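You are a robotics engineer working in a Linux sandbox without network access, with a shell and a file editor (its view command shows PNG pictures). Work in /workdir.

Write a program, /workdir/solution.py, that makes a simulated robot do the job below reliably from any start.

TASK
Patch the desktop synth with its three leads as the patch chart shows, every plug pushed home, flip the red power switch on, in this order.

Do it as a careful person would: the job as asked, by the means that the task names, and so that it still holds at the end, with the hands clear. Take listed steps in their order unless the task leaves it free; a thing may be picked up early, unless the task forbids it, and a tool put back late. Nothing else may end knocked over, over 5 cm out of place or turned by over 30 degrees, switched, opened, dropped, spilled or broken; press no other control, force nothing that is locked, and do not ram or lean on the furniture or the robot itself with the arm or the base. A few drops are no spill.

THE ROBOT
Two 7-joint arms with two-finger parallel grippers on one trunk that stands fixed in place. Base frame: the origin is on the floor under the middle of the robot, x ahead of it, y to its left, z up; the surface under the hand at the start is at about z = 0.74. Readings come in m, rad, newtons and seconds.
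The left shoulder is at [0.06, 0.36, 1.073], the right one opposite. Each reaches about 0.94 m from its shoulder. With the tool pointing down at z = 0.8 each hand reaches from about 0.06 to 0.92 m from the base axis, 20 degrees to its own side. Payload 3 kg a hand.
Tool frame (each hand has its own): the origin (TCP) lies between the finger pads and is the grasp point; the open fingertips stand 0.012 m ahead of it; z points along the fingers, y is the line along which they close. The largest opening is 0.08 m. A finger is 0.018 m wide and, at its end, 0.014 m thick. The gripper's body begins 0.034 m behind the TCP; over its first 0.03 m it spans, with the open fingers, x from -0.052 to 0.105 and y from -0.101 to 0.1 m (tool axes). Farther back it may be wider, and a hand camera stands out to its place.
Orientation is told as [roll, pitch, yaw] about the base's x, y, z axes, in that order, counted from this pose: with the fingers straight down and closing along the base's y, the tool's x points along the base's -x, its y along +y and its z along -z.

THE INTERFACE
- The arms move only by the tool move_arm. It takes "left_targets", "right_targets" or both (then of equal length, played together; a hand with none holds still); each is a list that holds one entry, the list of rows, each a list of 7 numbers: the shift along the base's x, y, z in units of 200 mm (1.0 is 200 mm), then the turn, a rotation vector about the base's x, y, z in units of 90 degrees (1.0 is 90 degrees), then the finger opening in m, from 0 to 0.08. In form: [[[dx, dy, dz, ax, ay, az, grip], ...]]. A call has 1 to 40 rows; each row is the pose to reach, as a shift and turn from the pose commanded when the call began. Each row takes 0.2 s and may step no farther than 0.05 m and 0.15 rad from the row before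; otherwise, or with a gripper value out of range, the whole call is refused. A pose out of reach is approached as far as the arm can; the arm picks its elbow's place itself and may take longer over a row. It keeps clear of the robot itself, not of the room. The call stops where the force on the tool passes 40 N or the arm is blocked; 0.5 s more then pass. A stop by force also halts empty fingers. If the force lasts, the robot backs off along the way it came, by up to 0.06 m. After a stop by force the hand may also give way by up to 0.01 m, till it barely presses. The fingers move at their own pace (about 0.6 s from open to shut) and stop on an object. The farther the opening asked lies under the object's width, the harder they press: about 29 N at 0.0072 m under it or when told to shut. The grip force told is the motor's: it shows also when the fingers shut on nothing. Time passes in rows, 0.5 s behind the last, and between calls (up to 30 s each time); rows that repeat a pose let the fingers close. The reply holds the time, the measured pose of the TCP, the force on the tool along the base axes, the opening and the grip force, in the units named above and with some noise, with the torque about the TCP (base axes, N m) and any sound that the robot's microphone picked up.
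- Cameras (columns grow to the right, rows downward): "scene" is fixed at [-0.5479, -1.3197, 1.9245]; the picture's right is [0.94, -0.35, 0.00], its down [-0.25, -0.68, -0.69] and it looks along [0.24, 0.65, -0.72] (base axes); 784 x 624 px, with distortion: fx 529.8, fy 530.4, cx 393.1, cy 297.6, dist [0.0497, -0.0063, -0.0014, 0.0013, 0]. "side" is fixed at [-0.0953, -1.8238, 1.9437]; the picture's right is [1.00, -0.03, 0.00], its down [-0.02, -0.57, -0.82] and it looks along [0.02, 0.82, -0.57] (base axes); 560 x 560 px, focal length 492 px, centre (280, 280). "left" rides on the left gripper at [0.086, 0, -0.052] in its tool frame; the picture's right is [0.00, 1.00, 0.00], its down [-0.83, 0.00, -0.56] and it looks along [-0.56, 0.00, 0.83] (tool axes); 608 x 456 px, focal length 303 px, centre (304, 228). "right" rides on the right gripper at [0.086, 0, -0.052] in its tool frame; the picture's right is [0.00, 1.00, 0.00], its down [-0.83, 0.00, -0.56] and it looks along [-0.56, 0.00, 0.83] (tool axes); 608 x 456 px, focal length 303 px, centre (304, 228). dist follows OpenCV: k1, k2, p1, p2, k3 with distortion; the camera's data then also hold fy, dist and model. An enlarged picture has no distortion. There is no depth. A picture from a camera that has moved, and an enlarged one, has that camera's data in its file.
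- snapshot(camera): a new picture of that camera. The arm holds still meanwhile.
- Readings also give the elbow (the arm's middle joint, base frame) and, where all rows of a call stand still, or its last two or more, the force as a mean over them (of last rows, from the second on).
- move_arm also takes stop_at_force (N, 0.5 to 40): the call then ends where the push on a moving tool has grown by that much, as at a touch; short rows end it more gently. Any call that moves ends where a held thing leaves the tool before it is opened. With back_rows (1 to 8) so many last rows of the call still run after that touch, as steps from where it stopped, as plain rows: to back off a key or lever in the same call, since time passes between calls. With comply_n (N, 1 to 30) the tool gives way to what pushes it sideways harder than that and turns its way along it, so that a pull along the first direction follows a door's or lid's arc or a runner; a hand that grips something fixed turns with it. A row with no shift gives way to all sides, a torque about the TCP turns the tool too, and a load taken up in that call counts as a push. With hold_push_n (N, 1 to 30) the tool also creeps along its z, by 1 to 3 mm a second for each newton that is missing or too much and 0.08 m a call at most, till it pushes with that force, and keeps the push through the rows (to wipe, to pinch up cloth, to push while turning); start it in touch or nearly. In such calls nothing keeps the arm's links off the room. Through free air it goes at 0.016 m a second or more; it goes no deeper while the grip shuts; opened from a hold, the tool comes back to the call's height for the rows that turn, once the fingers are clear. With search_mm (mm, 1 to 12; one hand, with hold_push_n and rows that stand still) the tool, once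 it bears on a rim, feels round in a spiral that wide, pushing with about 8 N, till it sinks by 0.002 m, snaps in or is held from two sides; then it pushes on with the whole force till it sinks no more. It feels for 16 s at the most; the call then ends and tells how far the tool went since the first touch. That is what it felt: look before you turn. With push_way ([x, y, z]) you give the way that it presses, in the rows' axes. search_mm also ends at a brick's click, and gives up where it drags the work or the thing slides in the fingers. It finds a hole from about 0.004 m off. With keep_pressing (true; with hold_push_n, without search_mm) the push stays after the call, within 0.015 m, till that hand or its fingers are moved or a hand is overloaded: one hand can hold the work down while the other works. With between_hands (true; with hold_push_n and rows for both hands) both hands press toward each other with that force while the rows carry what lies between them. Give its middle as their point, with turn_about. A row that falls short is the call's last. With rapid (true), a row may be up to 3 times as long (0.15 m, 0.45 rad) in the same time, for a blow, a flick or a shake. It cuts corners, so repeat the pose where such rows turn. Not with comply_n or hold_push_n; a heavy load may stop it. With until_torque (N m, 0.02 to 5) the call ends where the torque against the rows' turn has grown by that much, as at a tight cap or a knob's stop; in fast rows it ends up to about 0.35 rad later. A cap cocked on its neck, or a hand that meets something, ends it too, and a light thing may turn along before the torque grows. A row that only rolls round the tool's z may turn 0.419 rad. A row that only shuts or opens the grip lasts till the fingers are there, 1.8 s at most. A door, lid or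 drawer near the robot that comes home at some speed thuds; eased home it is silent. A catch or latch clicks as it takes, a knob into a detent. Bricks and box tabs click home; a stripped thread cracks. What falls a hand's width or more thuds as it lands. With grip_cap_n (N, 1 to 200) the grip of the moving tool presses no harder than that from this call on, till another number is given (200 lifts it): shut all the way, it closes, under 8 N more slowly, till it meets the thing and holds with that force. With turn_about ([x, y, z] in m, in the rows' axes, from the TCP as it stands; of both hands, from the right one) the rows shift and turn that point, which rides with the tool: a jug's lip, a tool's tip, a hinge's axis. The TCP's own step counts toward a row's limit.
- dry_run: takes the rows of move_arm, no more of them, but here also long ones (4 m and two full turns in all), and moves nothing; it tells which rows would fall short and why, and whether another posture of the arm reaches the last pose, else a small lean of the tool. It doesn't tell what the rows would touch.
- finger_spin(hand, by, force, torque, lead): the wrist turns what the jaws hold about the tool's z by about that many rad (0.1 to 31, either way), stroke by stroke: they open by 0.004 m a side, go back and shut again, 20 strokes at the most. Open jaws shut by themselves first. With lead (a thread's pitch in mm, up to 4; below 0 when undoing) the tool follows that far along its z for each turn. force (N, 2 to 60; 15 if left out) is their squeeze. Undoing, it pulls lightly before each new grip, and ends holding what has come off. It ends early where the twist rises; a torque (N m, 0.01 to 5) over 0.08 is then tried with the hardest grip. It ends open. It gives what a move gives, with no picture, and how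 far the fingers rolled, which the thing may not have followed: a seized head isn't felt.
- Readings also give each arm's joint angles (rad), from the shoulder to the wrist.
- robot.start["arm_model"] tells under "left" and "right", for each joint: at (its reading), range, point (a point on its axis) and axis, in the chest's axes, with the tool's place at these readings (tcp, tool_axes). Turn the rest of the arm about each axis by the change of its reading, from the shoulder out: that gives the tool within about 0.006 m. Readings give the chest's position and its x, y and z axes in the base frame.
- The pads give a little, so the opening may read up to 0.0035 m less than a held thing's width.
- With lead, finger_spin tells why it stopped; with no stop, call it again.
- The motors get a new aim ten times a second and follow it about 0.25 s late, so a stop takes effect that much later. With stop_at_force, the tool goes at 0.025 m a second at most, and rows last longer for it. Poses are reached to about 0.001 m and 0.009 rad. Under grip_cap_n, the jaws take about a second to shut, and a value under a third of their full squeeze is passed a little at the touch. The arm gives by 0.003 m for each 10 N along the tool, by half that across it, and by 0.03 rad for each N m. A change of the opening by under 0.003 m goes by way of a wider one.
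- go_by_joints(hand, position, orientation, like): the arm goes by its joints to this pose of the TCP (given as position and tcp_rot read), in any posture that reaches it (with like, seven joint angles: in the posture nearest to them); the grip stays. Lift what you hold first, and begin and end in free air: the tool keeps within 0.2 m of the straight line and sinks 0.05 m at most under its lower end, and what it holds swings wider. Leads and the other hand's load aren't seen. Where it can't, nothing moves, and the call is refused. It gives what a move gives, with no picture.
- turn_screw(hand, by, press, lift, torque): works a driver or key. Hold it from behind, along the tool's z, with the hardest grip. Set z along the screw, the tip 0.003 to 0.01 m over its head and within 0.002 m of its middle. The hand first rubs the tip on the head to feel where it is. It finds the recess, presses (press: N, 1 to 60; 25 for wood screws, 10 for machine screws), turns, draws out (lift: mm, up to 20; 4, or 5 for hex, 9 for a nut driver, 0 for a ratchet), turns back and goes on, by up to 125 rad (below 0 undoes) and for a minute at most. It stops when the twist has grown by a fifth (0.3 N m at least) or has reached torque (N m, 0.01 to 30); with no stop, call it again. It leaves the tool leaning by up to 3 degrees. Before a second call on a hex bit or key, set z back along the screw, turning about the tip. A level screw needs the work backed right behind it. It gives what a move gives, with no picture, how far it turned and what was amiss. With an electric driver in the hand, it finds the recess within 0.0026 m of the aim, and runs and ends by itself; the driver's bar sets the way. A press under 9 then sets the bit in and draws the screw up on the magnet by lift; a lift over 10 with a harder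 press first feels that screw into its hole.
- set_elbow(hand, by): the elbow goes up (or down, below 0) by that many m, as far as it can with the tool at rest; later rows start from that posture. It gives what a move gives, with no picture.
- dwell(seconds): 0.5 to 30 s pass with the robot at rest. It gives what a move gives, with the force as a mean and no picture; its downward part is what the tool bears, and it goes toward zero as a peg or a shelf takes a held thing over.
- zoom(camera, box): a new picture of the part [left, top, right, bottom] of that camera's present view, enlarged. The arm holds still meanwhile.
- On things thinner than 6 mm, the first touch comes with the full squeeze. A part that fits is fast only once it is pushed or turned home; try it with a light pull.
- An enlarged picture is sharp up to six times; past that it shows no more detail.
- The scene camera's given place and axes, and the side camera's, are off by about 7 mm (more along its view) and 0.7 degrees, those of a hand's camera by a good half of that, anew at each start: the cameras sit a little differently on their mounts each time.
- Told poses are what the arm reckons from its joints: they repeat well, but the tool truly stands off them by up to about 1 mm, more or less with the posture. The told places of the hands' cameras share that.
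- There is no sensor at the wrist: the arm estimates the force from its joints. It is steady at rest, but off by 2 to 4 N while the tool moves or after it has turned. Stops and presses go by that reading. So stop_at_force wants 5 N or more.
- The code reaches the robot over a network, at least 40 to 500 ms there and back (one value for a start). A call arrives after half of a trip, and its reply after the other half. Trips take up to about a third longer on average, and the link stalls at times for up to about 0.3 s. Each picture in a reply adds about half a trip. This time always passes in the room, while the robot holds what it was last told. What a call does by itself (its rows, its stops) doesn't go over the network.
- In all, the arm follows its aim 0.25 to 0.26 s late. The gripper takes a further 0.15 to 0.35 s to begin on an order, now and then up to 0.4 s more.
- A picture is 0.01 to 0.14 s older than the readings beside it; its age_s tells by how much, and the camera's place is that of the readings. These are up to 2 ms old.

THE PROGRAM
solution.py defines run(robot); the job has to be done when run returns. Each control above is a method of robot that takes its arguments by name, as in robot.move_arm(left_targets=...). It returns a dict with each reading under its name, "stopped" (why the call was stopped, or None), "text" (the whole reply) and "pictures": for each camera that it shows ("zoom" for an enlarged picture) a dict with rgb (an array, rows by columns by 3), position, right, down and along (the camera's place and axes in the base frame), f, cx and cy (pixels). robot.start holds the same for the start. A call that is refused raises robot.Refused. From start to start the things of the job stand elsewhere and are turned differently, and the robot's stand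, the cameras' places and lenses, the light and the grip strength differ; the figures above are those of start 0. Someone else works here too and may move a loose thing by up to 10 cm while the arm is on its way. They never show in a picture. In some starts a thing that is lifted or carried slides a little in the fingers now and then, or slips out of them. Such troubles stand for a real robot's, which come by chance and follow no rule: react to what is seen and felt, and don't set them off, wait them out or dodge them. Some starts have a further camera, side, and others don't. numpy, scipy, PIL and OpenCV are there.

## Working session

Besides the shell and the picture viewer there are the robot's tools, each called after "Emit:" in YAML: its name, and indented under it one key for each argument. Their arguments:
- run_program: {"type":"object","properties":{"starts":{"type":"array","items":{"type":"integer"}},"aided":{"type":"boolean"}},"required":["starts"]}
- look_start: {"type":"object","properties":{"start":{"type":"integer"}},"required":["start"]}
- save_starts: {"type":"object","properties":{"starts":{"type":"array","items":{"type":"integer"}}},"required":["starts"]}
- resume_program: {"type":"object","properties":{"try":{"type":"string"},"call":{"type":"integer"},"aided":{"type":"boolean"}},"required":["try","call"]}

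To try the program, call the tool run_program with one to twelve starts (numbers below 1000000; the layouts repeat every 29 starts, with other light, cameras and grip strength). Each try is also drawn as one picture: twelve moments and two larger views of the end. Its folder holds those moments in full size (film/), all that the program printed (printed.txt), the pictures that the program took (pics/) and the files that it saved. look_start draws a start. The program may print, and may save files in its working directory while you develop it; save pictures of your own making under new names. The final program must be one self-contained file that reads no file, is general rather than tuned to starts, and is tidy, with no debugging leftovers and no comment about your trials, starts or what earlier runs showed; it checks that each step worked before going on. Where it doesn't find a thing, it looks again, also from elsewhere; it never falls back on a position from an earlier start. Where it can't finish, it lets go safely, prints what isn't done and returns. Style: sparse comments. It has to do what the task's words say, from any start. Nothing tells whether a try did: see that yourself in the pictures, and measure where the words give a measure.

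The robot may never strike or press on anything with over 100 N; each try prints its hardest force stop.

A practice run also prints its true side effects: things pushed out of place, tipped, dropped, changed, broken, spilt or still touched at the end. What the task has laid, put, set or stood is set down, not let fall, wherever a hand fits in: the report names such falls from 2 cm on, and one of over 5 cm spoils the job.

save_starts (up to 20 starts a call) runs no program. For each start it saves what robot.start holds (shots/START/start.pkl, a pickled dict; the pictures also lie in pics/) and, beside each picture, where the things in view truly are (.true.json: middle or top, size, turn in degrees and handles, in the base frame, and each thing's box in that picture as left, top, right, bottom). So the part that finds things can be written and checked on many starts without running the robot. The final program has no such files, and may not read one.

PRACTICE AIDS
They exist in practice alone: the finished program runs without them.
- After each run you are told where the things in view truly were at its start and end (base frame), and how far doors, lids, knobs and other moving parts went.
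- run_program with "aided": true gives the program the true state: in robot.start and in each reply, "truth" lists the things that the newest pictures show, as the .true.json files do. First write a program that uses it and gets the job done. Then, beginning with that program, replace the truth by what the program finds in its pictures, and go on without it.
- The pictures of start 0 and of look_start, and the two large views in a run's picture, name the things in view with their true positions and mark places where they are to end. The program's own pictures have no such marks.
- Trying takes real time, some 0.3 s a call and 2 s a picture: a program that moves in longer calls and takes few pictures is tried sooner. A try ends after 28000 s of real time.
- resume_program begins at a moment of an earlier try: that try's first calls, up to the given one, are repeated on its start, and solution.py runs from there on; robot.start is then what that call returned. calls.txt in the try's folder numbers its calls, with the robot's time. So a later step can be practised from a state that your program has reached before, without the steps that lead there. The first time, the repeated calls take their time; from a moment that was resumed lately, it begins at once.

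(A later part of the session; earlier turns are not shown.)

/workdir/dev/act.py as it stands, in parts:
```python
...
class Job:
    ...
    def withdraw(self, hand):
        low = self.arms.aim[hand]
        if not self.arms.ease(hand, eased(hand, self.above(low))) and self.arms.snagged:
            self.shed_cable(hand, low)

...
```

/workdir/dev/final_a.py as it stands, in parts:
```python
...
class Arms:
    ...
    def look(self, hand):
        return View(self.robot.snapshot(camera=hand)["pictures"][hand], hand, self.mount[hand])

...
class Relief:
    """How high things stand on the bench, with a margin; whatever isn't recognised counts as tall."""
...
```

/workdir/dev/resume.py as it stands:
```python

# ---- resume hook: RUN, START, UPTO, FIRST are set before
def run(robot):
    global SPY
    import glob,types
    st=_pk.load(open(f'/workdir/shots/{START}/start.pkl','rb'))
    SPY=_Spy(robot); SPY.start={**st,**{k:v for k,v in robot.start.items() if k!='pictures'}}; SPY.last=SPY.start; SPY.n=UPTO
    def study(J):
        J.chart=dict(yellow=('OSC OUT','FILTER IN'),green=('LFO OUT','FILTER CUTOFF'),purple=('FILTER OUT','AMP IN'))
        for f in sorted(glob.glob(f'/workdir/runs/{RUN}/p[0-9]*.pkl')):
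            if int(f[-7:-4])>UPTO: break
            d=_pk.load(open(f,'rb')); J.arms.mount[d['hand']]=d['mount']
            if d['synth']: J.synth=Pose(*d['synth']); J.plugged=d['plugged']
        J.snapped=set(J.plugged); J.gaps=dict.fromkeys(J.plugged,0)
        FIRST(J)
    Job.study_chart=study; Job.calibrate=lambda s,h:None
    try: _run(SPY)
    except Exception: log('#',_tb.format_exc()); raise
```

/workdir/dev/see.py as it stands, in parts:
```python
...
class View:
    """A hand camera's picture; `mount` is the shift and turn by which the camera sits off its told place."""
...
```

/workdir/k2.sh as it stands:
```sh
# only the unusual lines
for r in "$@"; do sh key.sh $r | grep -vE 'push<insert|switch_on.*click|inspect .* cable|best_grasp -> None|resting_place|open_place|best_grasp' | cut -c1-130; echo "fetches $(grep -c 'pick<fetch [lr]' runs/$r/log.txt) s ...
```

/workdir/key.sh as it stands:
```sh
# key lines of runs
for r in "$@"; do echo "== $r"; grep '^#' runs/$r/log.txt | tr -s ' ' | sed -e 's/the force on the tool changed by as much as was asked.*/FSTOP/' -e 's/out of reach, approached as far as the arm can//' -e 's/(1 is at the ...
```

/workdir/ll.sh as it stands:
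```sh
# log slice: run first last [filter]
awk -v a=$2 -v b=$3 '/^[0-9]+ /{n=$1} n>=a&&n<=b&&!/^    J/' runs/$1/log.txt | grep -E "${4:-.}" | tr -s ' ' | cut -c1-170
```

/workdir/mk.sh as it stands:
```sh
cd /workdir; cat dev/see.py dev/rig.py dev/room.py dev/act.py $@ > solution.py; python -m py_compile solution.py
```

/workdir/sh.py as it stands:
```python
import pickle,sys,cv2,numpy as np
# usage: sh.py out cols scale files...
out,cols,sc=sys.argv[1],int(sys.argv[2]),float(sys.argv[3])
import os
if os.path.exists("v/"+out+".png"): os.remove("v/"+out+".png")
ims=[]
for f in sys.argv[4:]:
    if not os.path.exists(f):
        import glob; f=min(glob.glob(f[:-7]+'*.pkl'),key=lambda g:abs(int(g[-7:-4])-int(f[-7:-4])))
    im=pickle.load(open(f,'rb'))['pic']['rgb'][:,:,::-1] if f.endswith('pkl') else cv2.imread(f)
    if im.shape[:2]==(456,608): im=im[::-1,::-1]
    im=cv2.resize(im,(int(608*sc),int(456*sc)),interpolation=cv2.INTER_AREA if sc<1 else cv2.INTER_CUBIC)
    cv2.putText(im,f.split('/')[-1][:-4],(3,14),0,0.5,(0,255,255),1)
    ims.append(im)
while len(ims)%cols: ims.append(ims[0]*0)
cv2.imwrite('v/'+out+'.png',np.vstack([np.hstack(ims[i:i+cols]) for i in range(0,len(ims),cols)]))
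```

View /workdir/v/a.png

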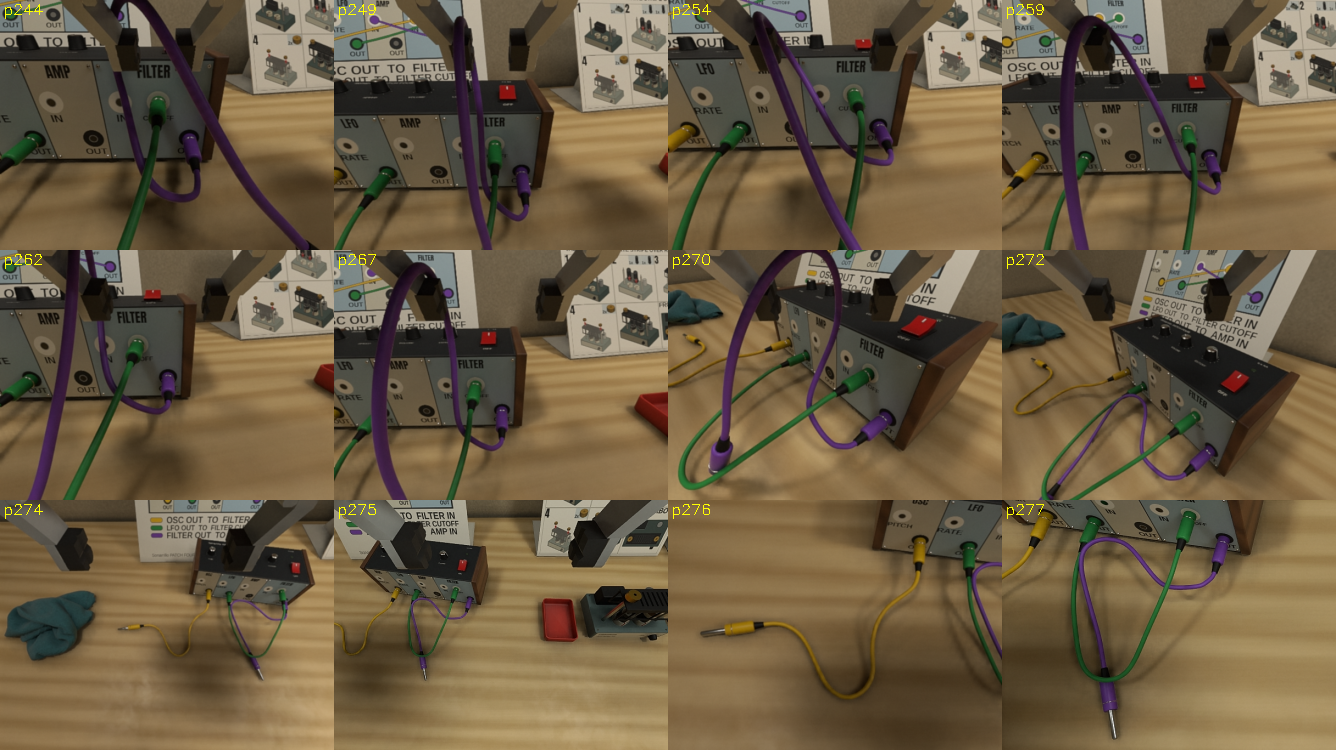

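```bash
cd /workdir && grep -n 'withdraw.*stopped' runs/032_start473/log.txt | cut -c1-60; N=$(grep 'withdraw.*stopped' runs/032_start473/log.txt | head -1 | awk '{print $2}'); sh ll.sh 032_start473 $((N-6)) $((N+8)) | cut -c1-120; ls shots | tr '\n' ' '
```

```text
745:# 341 withdraw<let_go !! ["stopped in row 23 (right hand
750:# 343 withdraw<let_go !! ["stopped in row 7 (right hand)
1046:# 480 withdraw<let_go !! ["stopped in row 18 (right han
1051:# 482 withdraw<let_go !! ["stopped in row 5 (right hand
1060:# 486 withdraw<let_go !! ["stopped in row 11 (right han
1065:# 488 withdraw<let_go !! ["stopped in row 6 (right hand
1074:# 492 withdraw<let_go !! ["stopped in row 15 (right han
1079:# 494 withdraw<let_go !! ["stopped in row 6 (right hand
1088:# 498 withdraw<let_go !! ["stopped in row 13 (right han
1093:# 500 withdraw<let_go !! ["stopped in row 6 (right hand
335 t807 put_down<fetch r [599.9 126.7 851.1] [ 0. -29.9 28.2] F [0.9, -0.3, 0.5] w0.0
# 335 put_down<fetch !! ['stopped in row 11 (right hand): the held thing left the tool; the commanded pose is now the me
336 t811 put_down<fetch r [600.5 126.3 774.4] [ 0. -30. 28.2] F [-0.9, -0.1, 0.4] w0.0
337 t814 put_down<fetch r [600.2 125.9 757.7] [ 0. -29.9 28.2] F [0.2, -0.4, -1.2] w0.0
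338 t815 let_go<put_down r [600.2 125.8 757.8] [ 0. -29.9 28.2] F [-0.1, -0.6, -1.7] w28.0
339 t816 let_go<put_down r [600. 126. 772.2] [ 0. -30. 28.3] F [1.9, -0.8, -1.9] w28.0
340 t818 let_go<put_down r [600.1 125.9 772.1] [ 0. -29.9 28.3] F [1.6, 0.0, -1.3] w40.0
341 t823 withdraw<let_go r [601.8 124.5 874.4] [ -0.6 -29.7 28.2] F [1.1, -2.6, -3.5] w39.5
# 341 withdraw<let_go !! ["stopped in row 23 (right hand): the force on the tool changed by as much as was asked; the co
342 t824 withdraw<let_go r [599.9 126.8 859.8] [ -0.1 -29.8 28.4] F [-0.3, -2.1, -1.7] w39.8
343 t826 withdraw<let_go r [602.2 122.5 880.7] [ -0.9 -29.4 28.3] F [3.2, -2.3, -1.9] w39.5
# 343 withdraw<let_go !! ["stopped in row 7 (right hand): the force on the tool changed by as much as was asked; the com
344 t827 withdraw<let_go r [600.3 125.1 866.8] [ -0.6 -29.5 28.3] F [3.1, 1.7, -0.6] w39.8
345 t831 withdraw<let_go r [619. 124.5 791.5] [ 0.3 -30. 28.2] F [-1.6, -2.6, -0.4] w40.0
346 t832 withdraw<let_go r [607.4 147.1 791.3] [ 0.3 -30. 28.2] F [-0.2, 0.4, 1.8] w40.0
347 t840 withdraw<let_go r [607. 147. 961.1] [ 0.3 -30. 28.2] F [-0.5, 0.6, -1.2] w40.0
348 t843 clear_hands<survey l [ 489.5 219. 1119.9] [-0.2 10. -0.1] F [-3.8, -0.5, 1.5] w79.8
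348 t843 clear_hands<survey r [ 488. -218.6 1120.6] [0.3 9.9 0.1] F [-0.8, 0.6, -0.4] w80.1
349 snapshot left survey<patch
0 1 10 11 12 13 14 1662 2 3 4 5 6 7 745 8 9 
```

```bash
cd /workdir && sh ll.sh 032_start473 474 480 | cut -c1-110; grep 'survey' runs/032_start473/log.txt | grep snapshot | tail -2
cat > dev/r.py <<'E'

RUN,START,UPTO='032_start473',473,479
def FIRST(J):
    import glob
    ds=[d for d in (_pk.load(open(f,'rb')) for f in sorted(glob.glob(f'/workdir/runs/{RUN}/p[0-9]*.pkl'))) if d['who'].startswith('survey')][-2:]
    J.views=[View(d['pic'],d['hand'],d['mount']) for d in ds]; J.relief=Relief(J.views,J.synth,J.plugged)
    e=J.arms.ease
    def ease(*a,**k):
        r=e(*a,**k); J.arms.look('right'); return r
    J.arms.ease=ease
    J.withdraw('right')
    J.arms.ease=e
E
sh mk.sh dev/hook.py dev/r.py dev/resume.py
```

```text
474 t1126 put_down r [590.1 64.8 850.3] [ -0.2 -30.1 3.5] F [1.3, 0.8, 0.7] w12.3
475 t1130 put_down r [590.8 64.5 773.7] [ -0.2 -30. 3.6] F [-0.2, -1.3, 2.7] w12.3
476 t1133 put_down r [590.3 65.3 759.5] [ -0.2 -30.2 3.6] F [-0.6, 0.1, 2.0] w12.3
477 t1134 let_go<put_down r [590.6 64.8 758.3] [ -0.3 -30.2 3.6] F [0.1, 0.9, -1.0] w28.0
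478 t1135 let_go<put_down r [590.8 64.8 771.9] [ -0.2 -30.2 3.6] F [0.2, 0.9, -2.6] w28.0
479 t1136 let_go<put_down r [590.8 64.8 772.1] [ -0.2 -30.2 3.5] F [-1.2, 0.4, -3.0] w40.0
480 t1140 withdraw<let_go r [590.2 64.9 849.2] [ -0.8 -21.6 4.2] F [0.1, 1.5, -0.7] w40.0
# 480 withdraw<let_go !! ["stopped in row 18 (right hand): the force on the tool changed by as much as was ask
439 snapshot left survey<patch
440 snapshot right survey<patch
```

Emit:
save_starts:
  starts: [473]

```text
shots/473: start.pkl, pics/000_scene.true.json, pics/000_right.true.json, pics/000_left.true.json, pics/000_side.true.json
```

Emit:
resume_program:
  try: "032_start473"
  call: 479

```text
start 473: the program ran to its end; ended at 1574 s after 206 calls; force stops 0; side effects: none; picture: runs/052_start473/film.png
truly, at the start (base frame, m): yellow synth lead middle [0.654, -0.315, 0.743]; yellow synth plug middle [0.742, -0.272, 0.747], turned -49.0 degrees; yellow synth plug middle [0.77, -0.303, 0.747], turned -49.0 degrees; green synth lead middle [0.66, -0.159, 0.743]; green synth plug middle [0.588, -0.064, 0.747], turned 27.0 degrees; green synth plug middle [0.625, -0.045, 0.747], turned 27.0 degrees; purple synth lead middle [0.617, 0.219, 0.743]; purple synth plug middle [0.73, 0.255, 0.747], turned -83.0 degrees; purple synth plug middle [0.735, 0.213, 0.747], turned -83.0 degrees; red power switch middle [0.724, -0.122, 0.857], turned to -14.0 degrees (shut -14.0, open 14.0); thumb nut middle [0.606, -0.487, 0.892], turned -90.0 degrees; desktop synth cutoff knob middle [0.758, -0.071, 0.86], turned to 75.0 degrees (shut -140.0, open 140.0); scrap tray middle [0.62, -0.375, 0.754], turned -88.0 degrees; desktop synth volume knob middle [0.766, -0.02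, 0.86], turned to -60.0 degrees (shut -140.0, open 140.0); valve guard middle [0.606, -0.555, 0.859], turned -90.0 degrees; valve middle [0.606, -0.529, 0.828], turned -90.0 degrees
truly, at the end (base frame, m): yellow synth lead middle [0.63, -0.006, 0.81]; yellow synth plug middle [0.707, 0.086, 0.774], turned -98.0 degrees; yellow synth plug middle [0.684, -0.065, 0.814], turned -99.0 degrees; green synth lead middle [0.609, -0.03, 0.8]; green synth plug middle [0.698, 0.026, 0.774], turned -99.0 degrees; green synth plug middle [0.677, -0.1, 0.814], turned -98.0 degrees; purple synth lead middle [0.588, -0.047, 0.773]; purple synth plug middle [0.673, -0.13, 0.774], turned -100.0 degrees; purple synth plug middle [0.694, -0.003, 0.814], turned -99.0 degrees; red power switch middle [0.726, -0.123, 0.856], turned to 13.9 degrees (shut -14.0, open 14.0); thumb nut middle [0.606, -0.487, 0.892], turned -90.0 degrees; desktop synth cutoff knob middle [0.758, -0.071, 0.86], turned to 75.0 degrees (shut -140.0, open 140.0); desktop synth tune knob middle [0.784, 0.089, 0.86], turned to -20.0 degrees (shut -140.0, open 140.0); desktop synth speed knob middle [0.775, 0.034, 0.86], turned to 40.0 degrees (shut -140.0, open 140.0); valve guard middle [0.606, -0.555, 0.859], turned -90.0 degrees; scrap tray middle [0.617, -0.4, 0.754], turned -71.0 degrees
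truly, parts that move: red power switch turns from -14 (shut) to 14 (open) degrees: -14 at the start, -14 to 14 on the way, 13.9 at the end; desktop synth cutoff knob turns from -140 (shut) to 140 (open) degrees: 75 at the start, 75 to 75 on the way, 75 at the end; desktop synth volume knob turns from -140 (shut) to 140 (open) degrees: -60 at the start, -60 to -60 on the way, -60 at the end; desktop synth tune knob turns from -140 (shut) to 140 (open) degrees: -20 at the start, -20 to -20 on the way, -20 at the end; desktop synth speed knob turns from -140 (shut) to 140 (open) degrees: 40 at the start, 40 to 40 on the way, 40 at the end
```

```bash
cd /workdir && R=$(ls -d runs/*_start473 | tail -1); echo $R; grep -v '^    J\|!!' $R/log.txt | grep 'shed\|withdraw' | tr -s ' ' | cut -c1-130 | head -50; sh k2.sh $(basename $R); python sh.py a 4 0.55 $(ls $R/p[0-9]*.pkl | head -12)
```

```text
runs/052_start473
480 t1140 withdraw<FIRST r [589.8 65.3 847.2] [ -0.5 -21.9 4. ] F [0.1, 0.5, -0.1] w40.0
481 t1142 withdraw<FIRST r [590.7 65.6 833.5] [ 0.2 -23. 3.1] F [0.0, 0.8, 0.5] w40.0
482 t1144 withdraw<FIRST r [590.2 65.5 850.4] [ -0.3 -21.2 3.7] F [-2.1, -0.4, -0.8] w40.0
483 t1145 withdraw<FIRST r [591.7 64.6 836.8] [ 0.4 -22. 2.8] F [1.5, -0.6, -1.6] w40.0
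484 snapshot right withdraw<FIRST
485 t1148 shed_cable<withdraw l [ 421.8 550.4 1105.5] [-0.4 -0.1 0.1] F [-4.6, -3.7, -1.0] w80.1
486 t1149 shed_cable<withdraw r [591.5 64.2 836.4] [ 0.3 -21.9 2.8] F [0.4, -0.5, 0.1] w55.2
487 t1151 shed_cable<withdraw r [599.3 62.4 817.6] [ 0.4 -24.9 2.7] F [-0.7, 0.7, 0.1] w55.2
488 t1153 shed_cable<withdraw r [609.2 86. 789.5] [ 0.5 -29.3 2.5] F [0.7, 0.6, -0.9] w55.2
489 snapshot right shed_cable<withdraw
490 t1161 shed_cable<withdraw r [609.9 85.5 959.2] [ 0.5 -29.3 2.5] F [-0.5, -1.1, -0.3] w55.2
491 snapshot right shed_cable<withdraw
521 t1230 withdraw<let_go r [604. 129.1 893.3] [ -0.6 -26.1 12.9] F [1.0, -2.2, -2.9] w39.8
522 t1231 withdraw<let_go r [604. 129.7 878.4] [ -0.8 -26.2 12.9] F [0.7, -0.7, -0.4] w39.8
523 t1232 withdraw<let_go r [604.9 128.6 895.8] [ -0.5 -25.9 12.8] F [0.7, -1.9, -4.5] w39.8
524 t1234 withdraw<let_go r [603.3 128.9 882.3] [ -1. -25.9 12.6] F [0.3, -2.1, -1.0] w39.8
525 t1234 shed_cable<withdraw l [ 419.7 549.8 1100.3] [0.1 0.3 0. ] F [-2.7, -2.7, -1.0] w80.1
526 t1236 shed_cable<withdraw r [603.3 129. 882.3] [ -1. -25.9 12.6] F [0.5, -1.4, -1.1] w54.9
527 t1238 shed_cable<withdraw r [609.9 128.2 845.9] [ -1. -25.9 12.5] F [-0.9, 1.7, 1.2] w54.9
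528 t1241 shed_cable<withdraw r [614.3 150.5 790.3] [ -1.7 -26.3 13.3] F [1.1, -0.6, 0.5] w54.9
529 t1249 shed_cable<withdraw r [613.5 150.6 961.2] [ -1.6 -26.3 13.3] F [-1.1, -0.8, -0.8] w54.9
563 t1327 withdraw<let_go l [597.6 115.8 897.6] [ 0.3 -15.9 4.1] F [2.9, 0.1, -4.5] w40.0
564 t1328 withdraw<let_go l [597.6 116.6 885.4] [ 0.1 -17.5 4.2] F [1.2, 0.6, 0.6] w40.0
565 t1330 withdraw<let_go l [598.8 116.1 899.2] [ 0.6 -15.6 4.2] F [0.8, 1.4, -4.9] w40.0
566 t1331 withdraw<let_go l [597. 115.5 887.2] [ -0.2 -16.6 4. ] F [-1.0, -0.1, -0.5] w40.0
567 t1332 shed_cable<withdraw r [ 419.6 -550.3 1099.8] [ 0. -0.1 0.1] F [-1.7, 0.1, -1.0] w79.8
568 t1333 shed_cable<withdraw l [597. 115.6 886.9] [ -0.2 -16.5 4. ] F [-0.6, 0.1, -0.8] w54.9
569 t1335 shed_cable<withdraw l [604.9 113.9 848.3] [ -0.4 -20.8 4.1] F [2.2, 0.5, 0.2] w54.9
570 t1338 shed_cable<withdraw l [615. 136.3 791.2] [ -0.9 -27.9 4. ] F [-2.5, -0.8, -1.0] w54.9
571 t1346 shed_cable<withdraw l [614.6 135.9 961.3] [ -0.9 -27.9 4. ] F [0.3, -0.8, -1.0] w54.9
585 t1379 withdraw<let_go r [556. 63.1 958.9] [ 0.1 -9.9 32.2] F [-1.1, 1.2, -0.1] w39.8
620 t1452 withdraw<let_go l [559.6 117.9 960.9] [ 0.5 -10.2 22.6] F [0.6, -1.0, -0.3] w39.8
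662 t1534 withdraw<leave r [655. -61.8 960.1] [ 0.3 -10.3 -9.1] F [1.0, 1.1, -1.6] w21.3
== 052_start473
480 withdraw<FIRST !! ["stopped in row 17 (right hand): FSTOP
482 withdraw<FIRST !! ["stopped in row 6 (right hand): FSTOP
506 bring<patch !! ["stopped in row 21 (right hand): FSTOP
508 bring<patch !! ["stopped in row 6 (right hand): FSTOP
509 SETBACK the lead is caught bring<patch
512 put_down !! ["stopped in row 28 (right hand): FSTOP
514 put_down !! ["stopped in row 7 (right hand): FSTOP
521 withdraw<let_go !! ["stopped in row 27 (right hand): FSTOP
523 withdraw<let_go !! ["stopped in row 6 (right hand): FSTOP
546 bring<patch !! ["stopped in row 24 (left hand): FSTOP
548 bring<patch !! ["stopped in row 8 (left hand): FSTOP
550 bring<patch !! ["stopped in row 6 (left hand): FSTOP
551 SETBACK the lead is caught bring<patch
554 put_down !! ["stopped in row 32 (left hand): FSTOP
556 put_down !! ["stopped in row 7 (left hand): FSTOP
563 withdraw<let_go !! ["stopped in row 27 (left hand): FSTOP
565 withdraw<let_go !! ["stopped in row 6 (left hand): FSTOP
581 touch_down<straddle !! ["stopped in row 11 (right hand): FSTOP
585 SETBACK the hand met something straddle<pick
589 t1383 way_out -> [0. 0. 0.] [-0. -0. -0.]
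599 bring<patch !! ["stopped in row 10 (left hand): FSTOP
601 bring<patch !! ["stopped in row 6 (left hand): FSTOP
603 bring<patch !! ["stopped in row 7 (left hand): FSTOP
605 bring<patch !! ["stopped in row 4 (left hand): FSTOP
606 SETBACK the lead is caught bring<patch
607 put_down !! ["stopped in row 17 (left hand): FSTOP
611 put_down !! ["stopped in row 20 (left hand): FSTOP
613 put_down !! ["stopped in row 6 (left hand): FSTOP
624 t1455 way_out -> [0. 0. 0.] [-0. -0. -0.]
630 touch_down<straddle !! ["stopped in row 11 (right hand): FSTOP
634 bring<patch !! ["stopped in row 9 (right hand): FSTOP
668 out  -0.0013 -0.0004 -0.0015 0.0010 -0.0000 -0.0006
fetches 0 snaps 1
```

View /workdir/v/a.png

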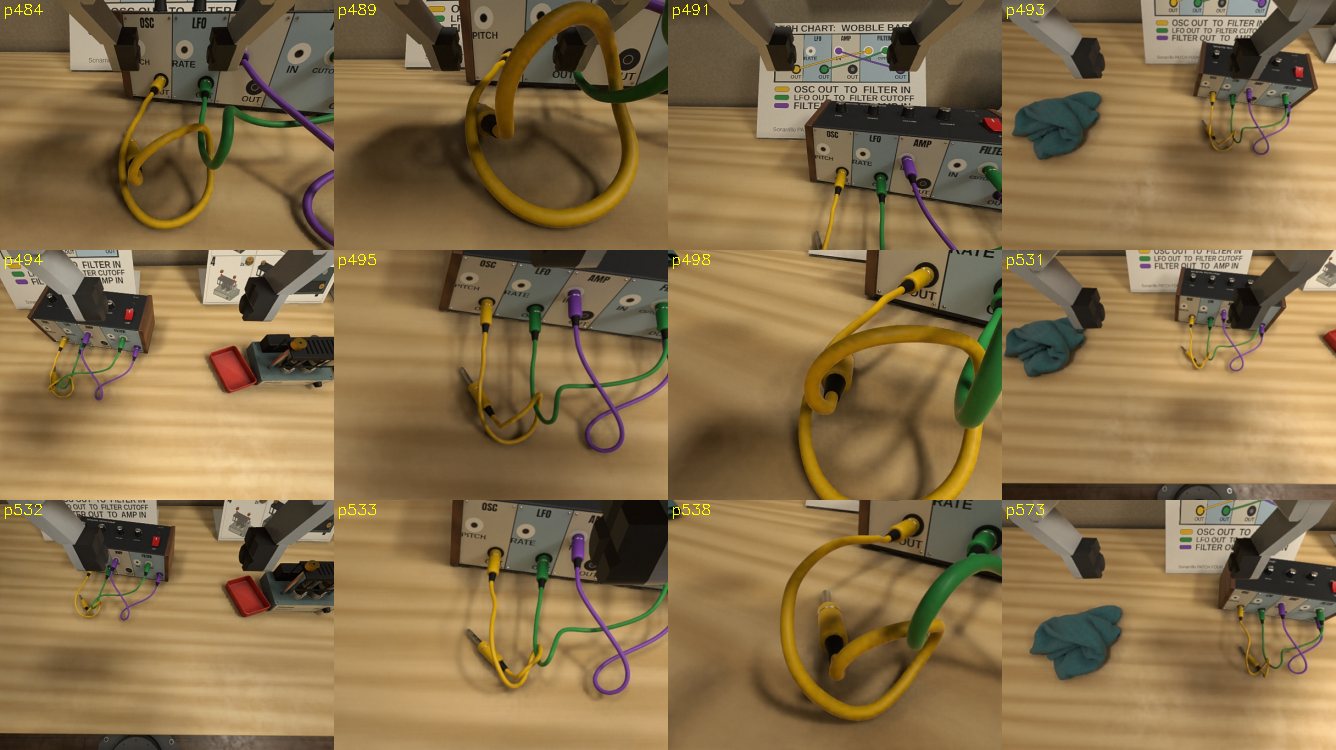

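```bash
cd /workdir && sh mk.sh && cp solution.py dev/final_053.py && python -m pyflakes solution.py 2>&1 | head; awk 'length>130' solution.py | wc -l; grep -n "pickle\|imwrite\|truth\|_Spy" solution.py; diff dev/final_045.py solution.py
```

```text
python3.13: No module named pyflakes
1
1086a1087,1089
>     def way_aside(self, hand):
>         return [self.above(self.arms.aim[hand]), hand_pose([0.42, 0.55 * SIDE[hand], BENCH + 0.36])]
> 
1091d1093
<         aside = [self.above(arms.aim[idle]), hand_pose([0.42, 0.55 * SIDE[idle], BENCH + 0.36])]
1094c1096
<         if not arms.move_together({hand: path, idle: aside}, settle=settle):
---
>         if not arms.move_together({hand: path, idle: self.way_aside(idle)}, settle=settle):
1462,1466c1464,1480
<         """Lift the empty hand; a cable that is hooked over a finger is slackened and shaken off."""
<         arms, low = self.arms, self.arms.aim[hand]
<         slack = self.synth.R[:, 0] * np.clip(-0.1 - self.synth.to_local(low.p)[0], 0, 0.06)
<         for aside in (0.025, -0.025, 0.05, -0.05):
<             if arms.ease(hand, eased(hand, self.above(arms.aim[hand]))) or not arms.snagged:
---
>         low = self.arms.aim[hand]
>         if not self.arms.ease(hand, eased(hand, self.above(low))) and self.arms.snagged:
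>             self.shed_cable(hand, low)
> 
>     def shed_cable(self, hand, low):
>         """Slacken a cable that hangs on the ledge of a finger's pad, and unwind or shake it off."""
>         arms = self.arms
>         loose = self.above(low, 0.05).shifted(self.synth.R[:, 0] * np.clip(-0.1 - self.synth.to_local(low.p)[0], -0.02, 0.06))
>         slack = between(loose, arms.aim[hand], 0.6)
>         turned = [hand_pose(slack.p + 0.1 * roll * low.R[:, 1], yaw_of(low) + yaw, 0.3, roll)
>                   for yaw, roll in ((0.9, 0), (-0.9, 0), (1.4, 0), (-1.4, 0), (0, 0.6), (0, -0.6))]
>         shaken = [loose.shifted(aside * low.R[:, 1]) for aside in (0.025, -0.025, 0.05, -0.05)]
>         arms.move(OTHER[hand], *self.way_aside(OTHER[hand]))
>         arms.set_grip(hand, 0.055)
>         for pose in shaken[:2] + [pose for pose in turned if self.is_free(self.relief, hand, pose)] + shaken[2:]:
>             arms.ease(hand, slack, pose)
>             if arms.ease(hand, self.above(arms.aim[hand])):
1468,1469d1481
<             loose = self.above(low, 0.05).shifted(slack)
<             arms.ease(hand, loose, loose.shifted(aside * low.R[:, 1]))
```

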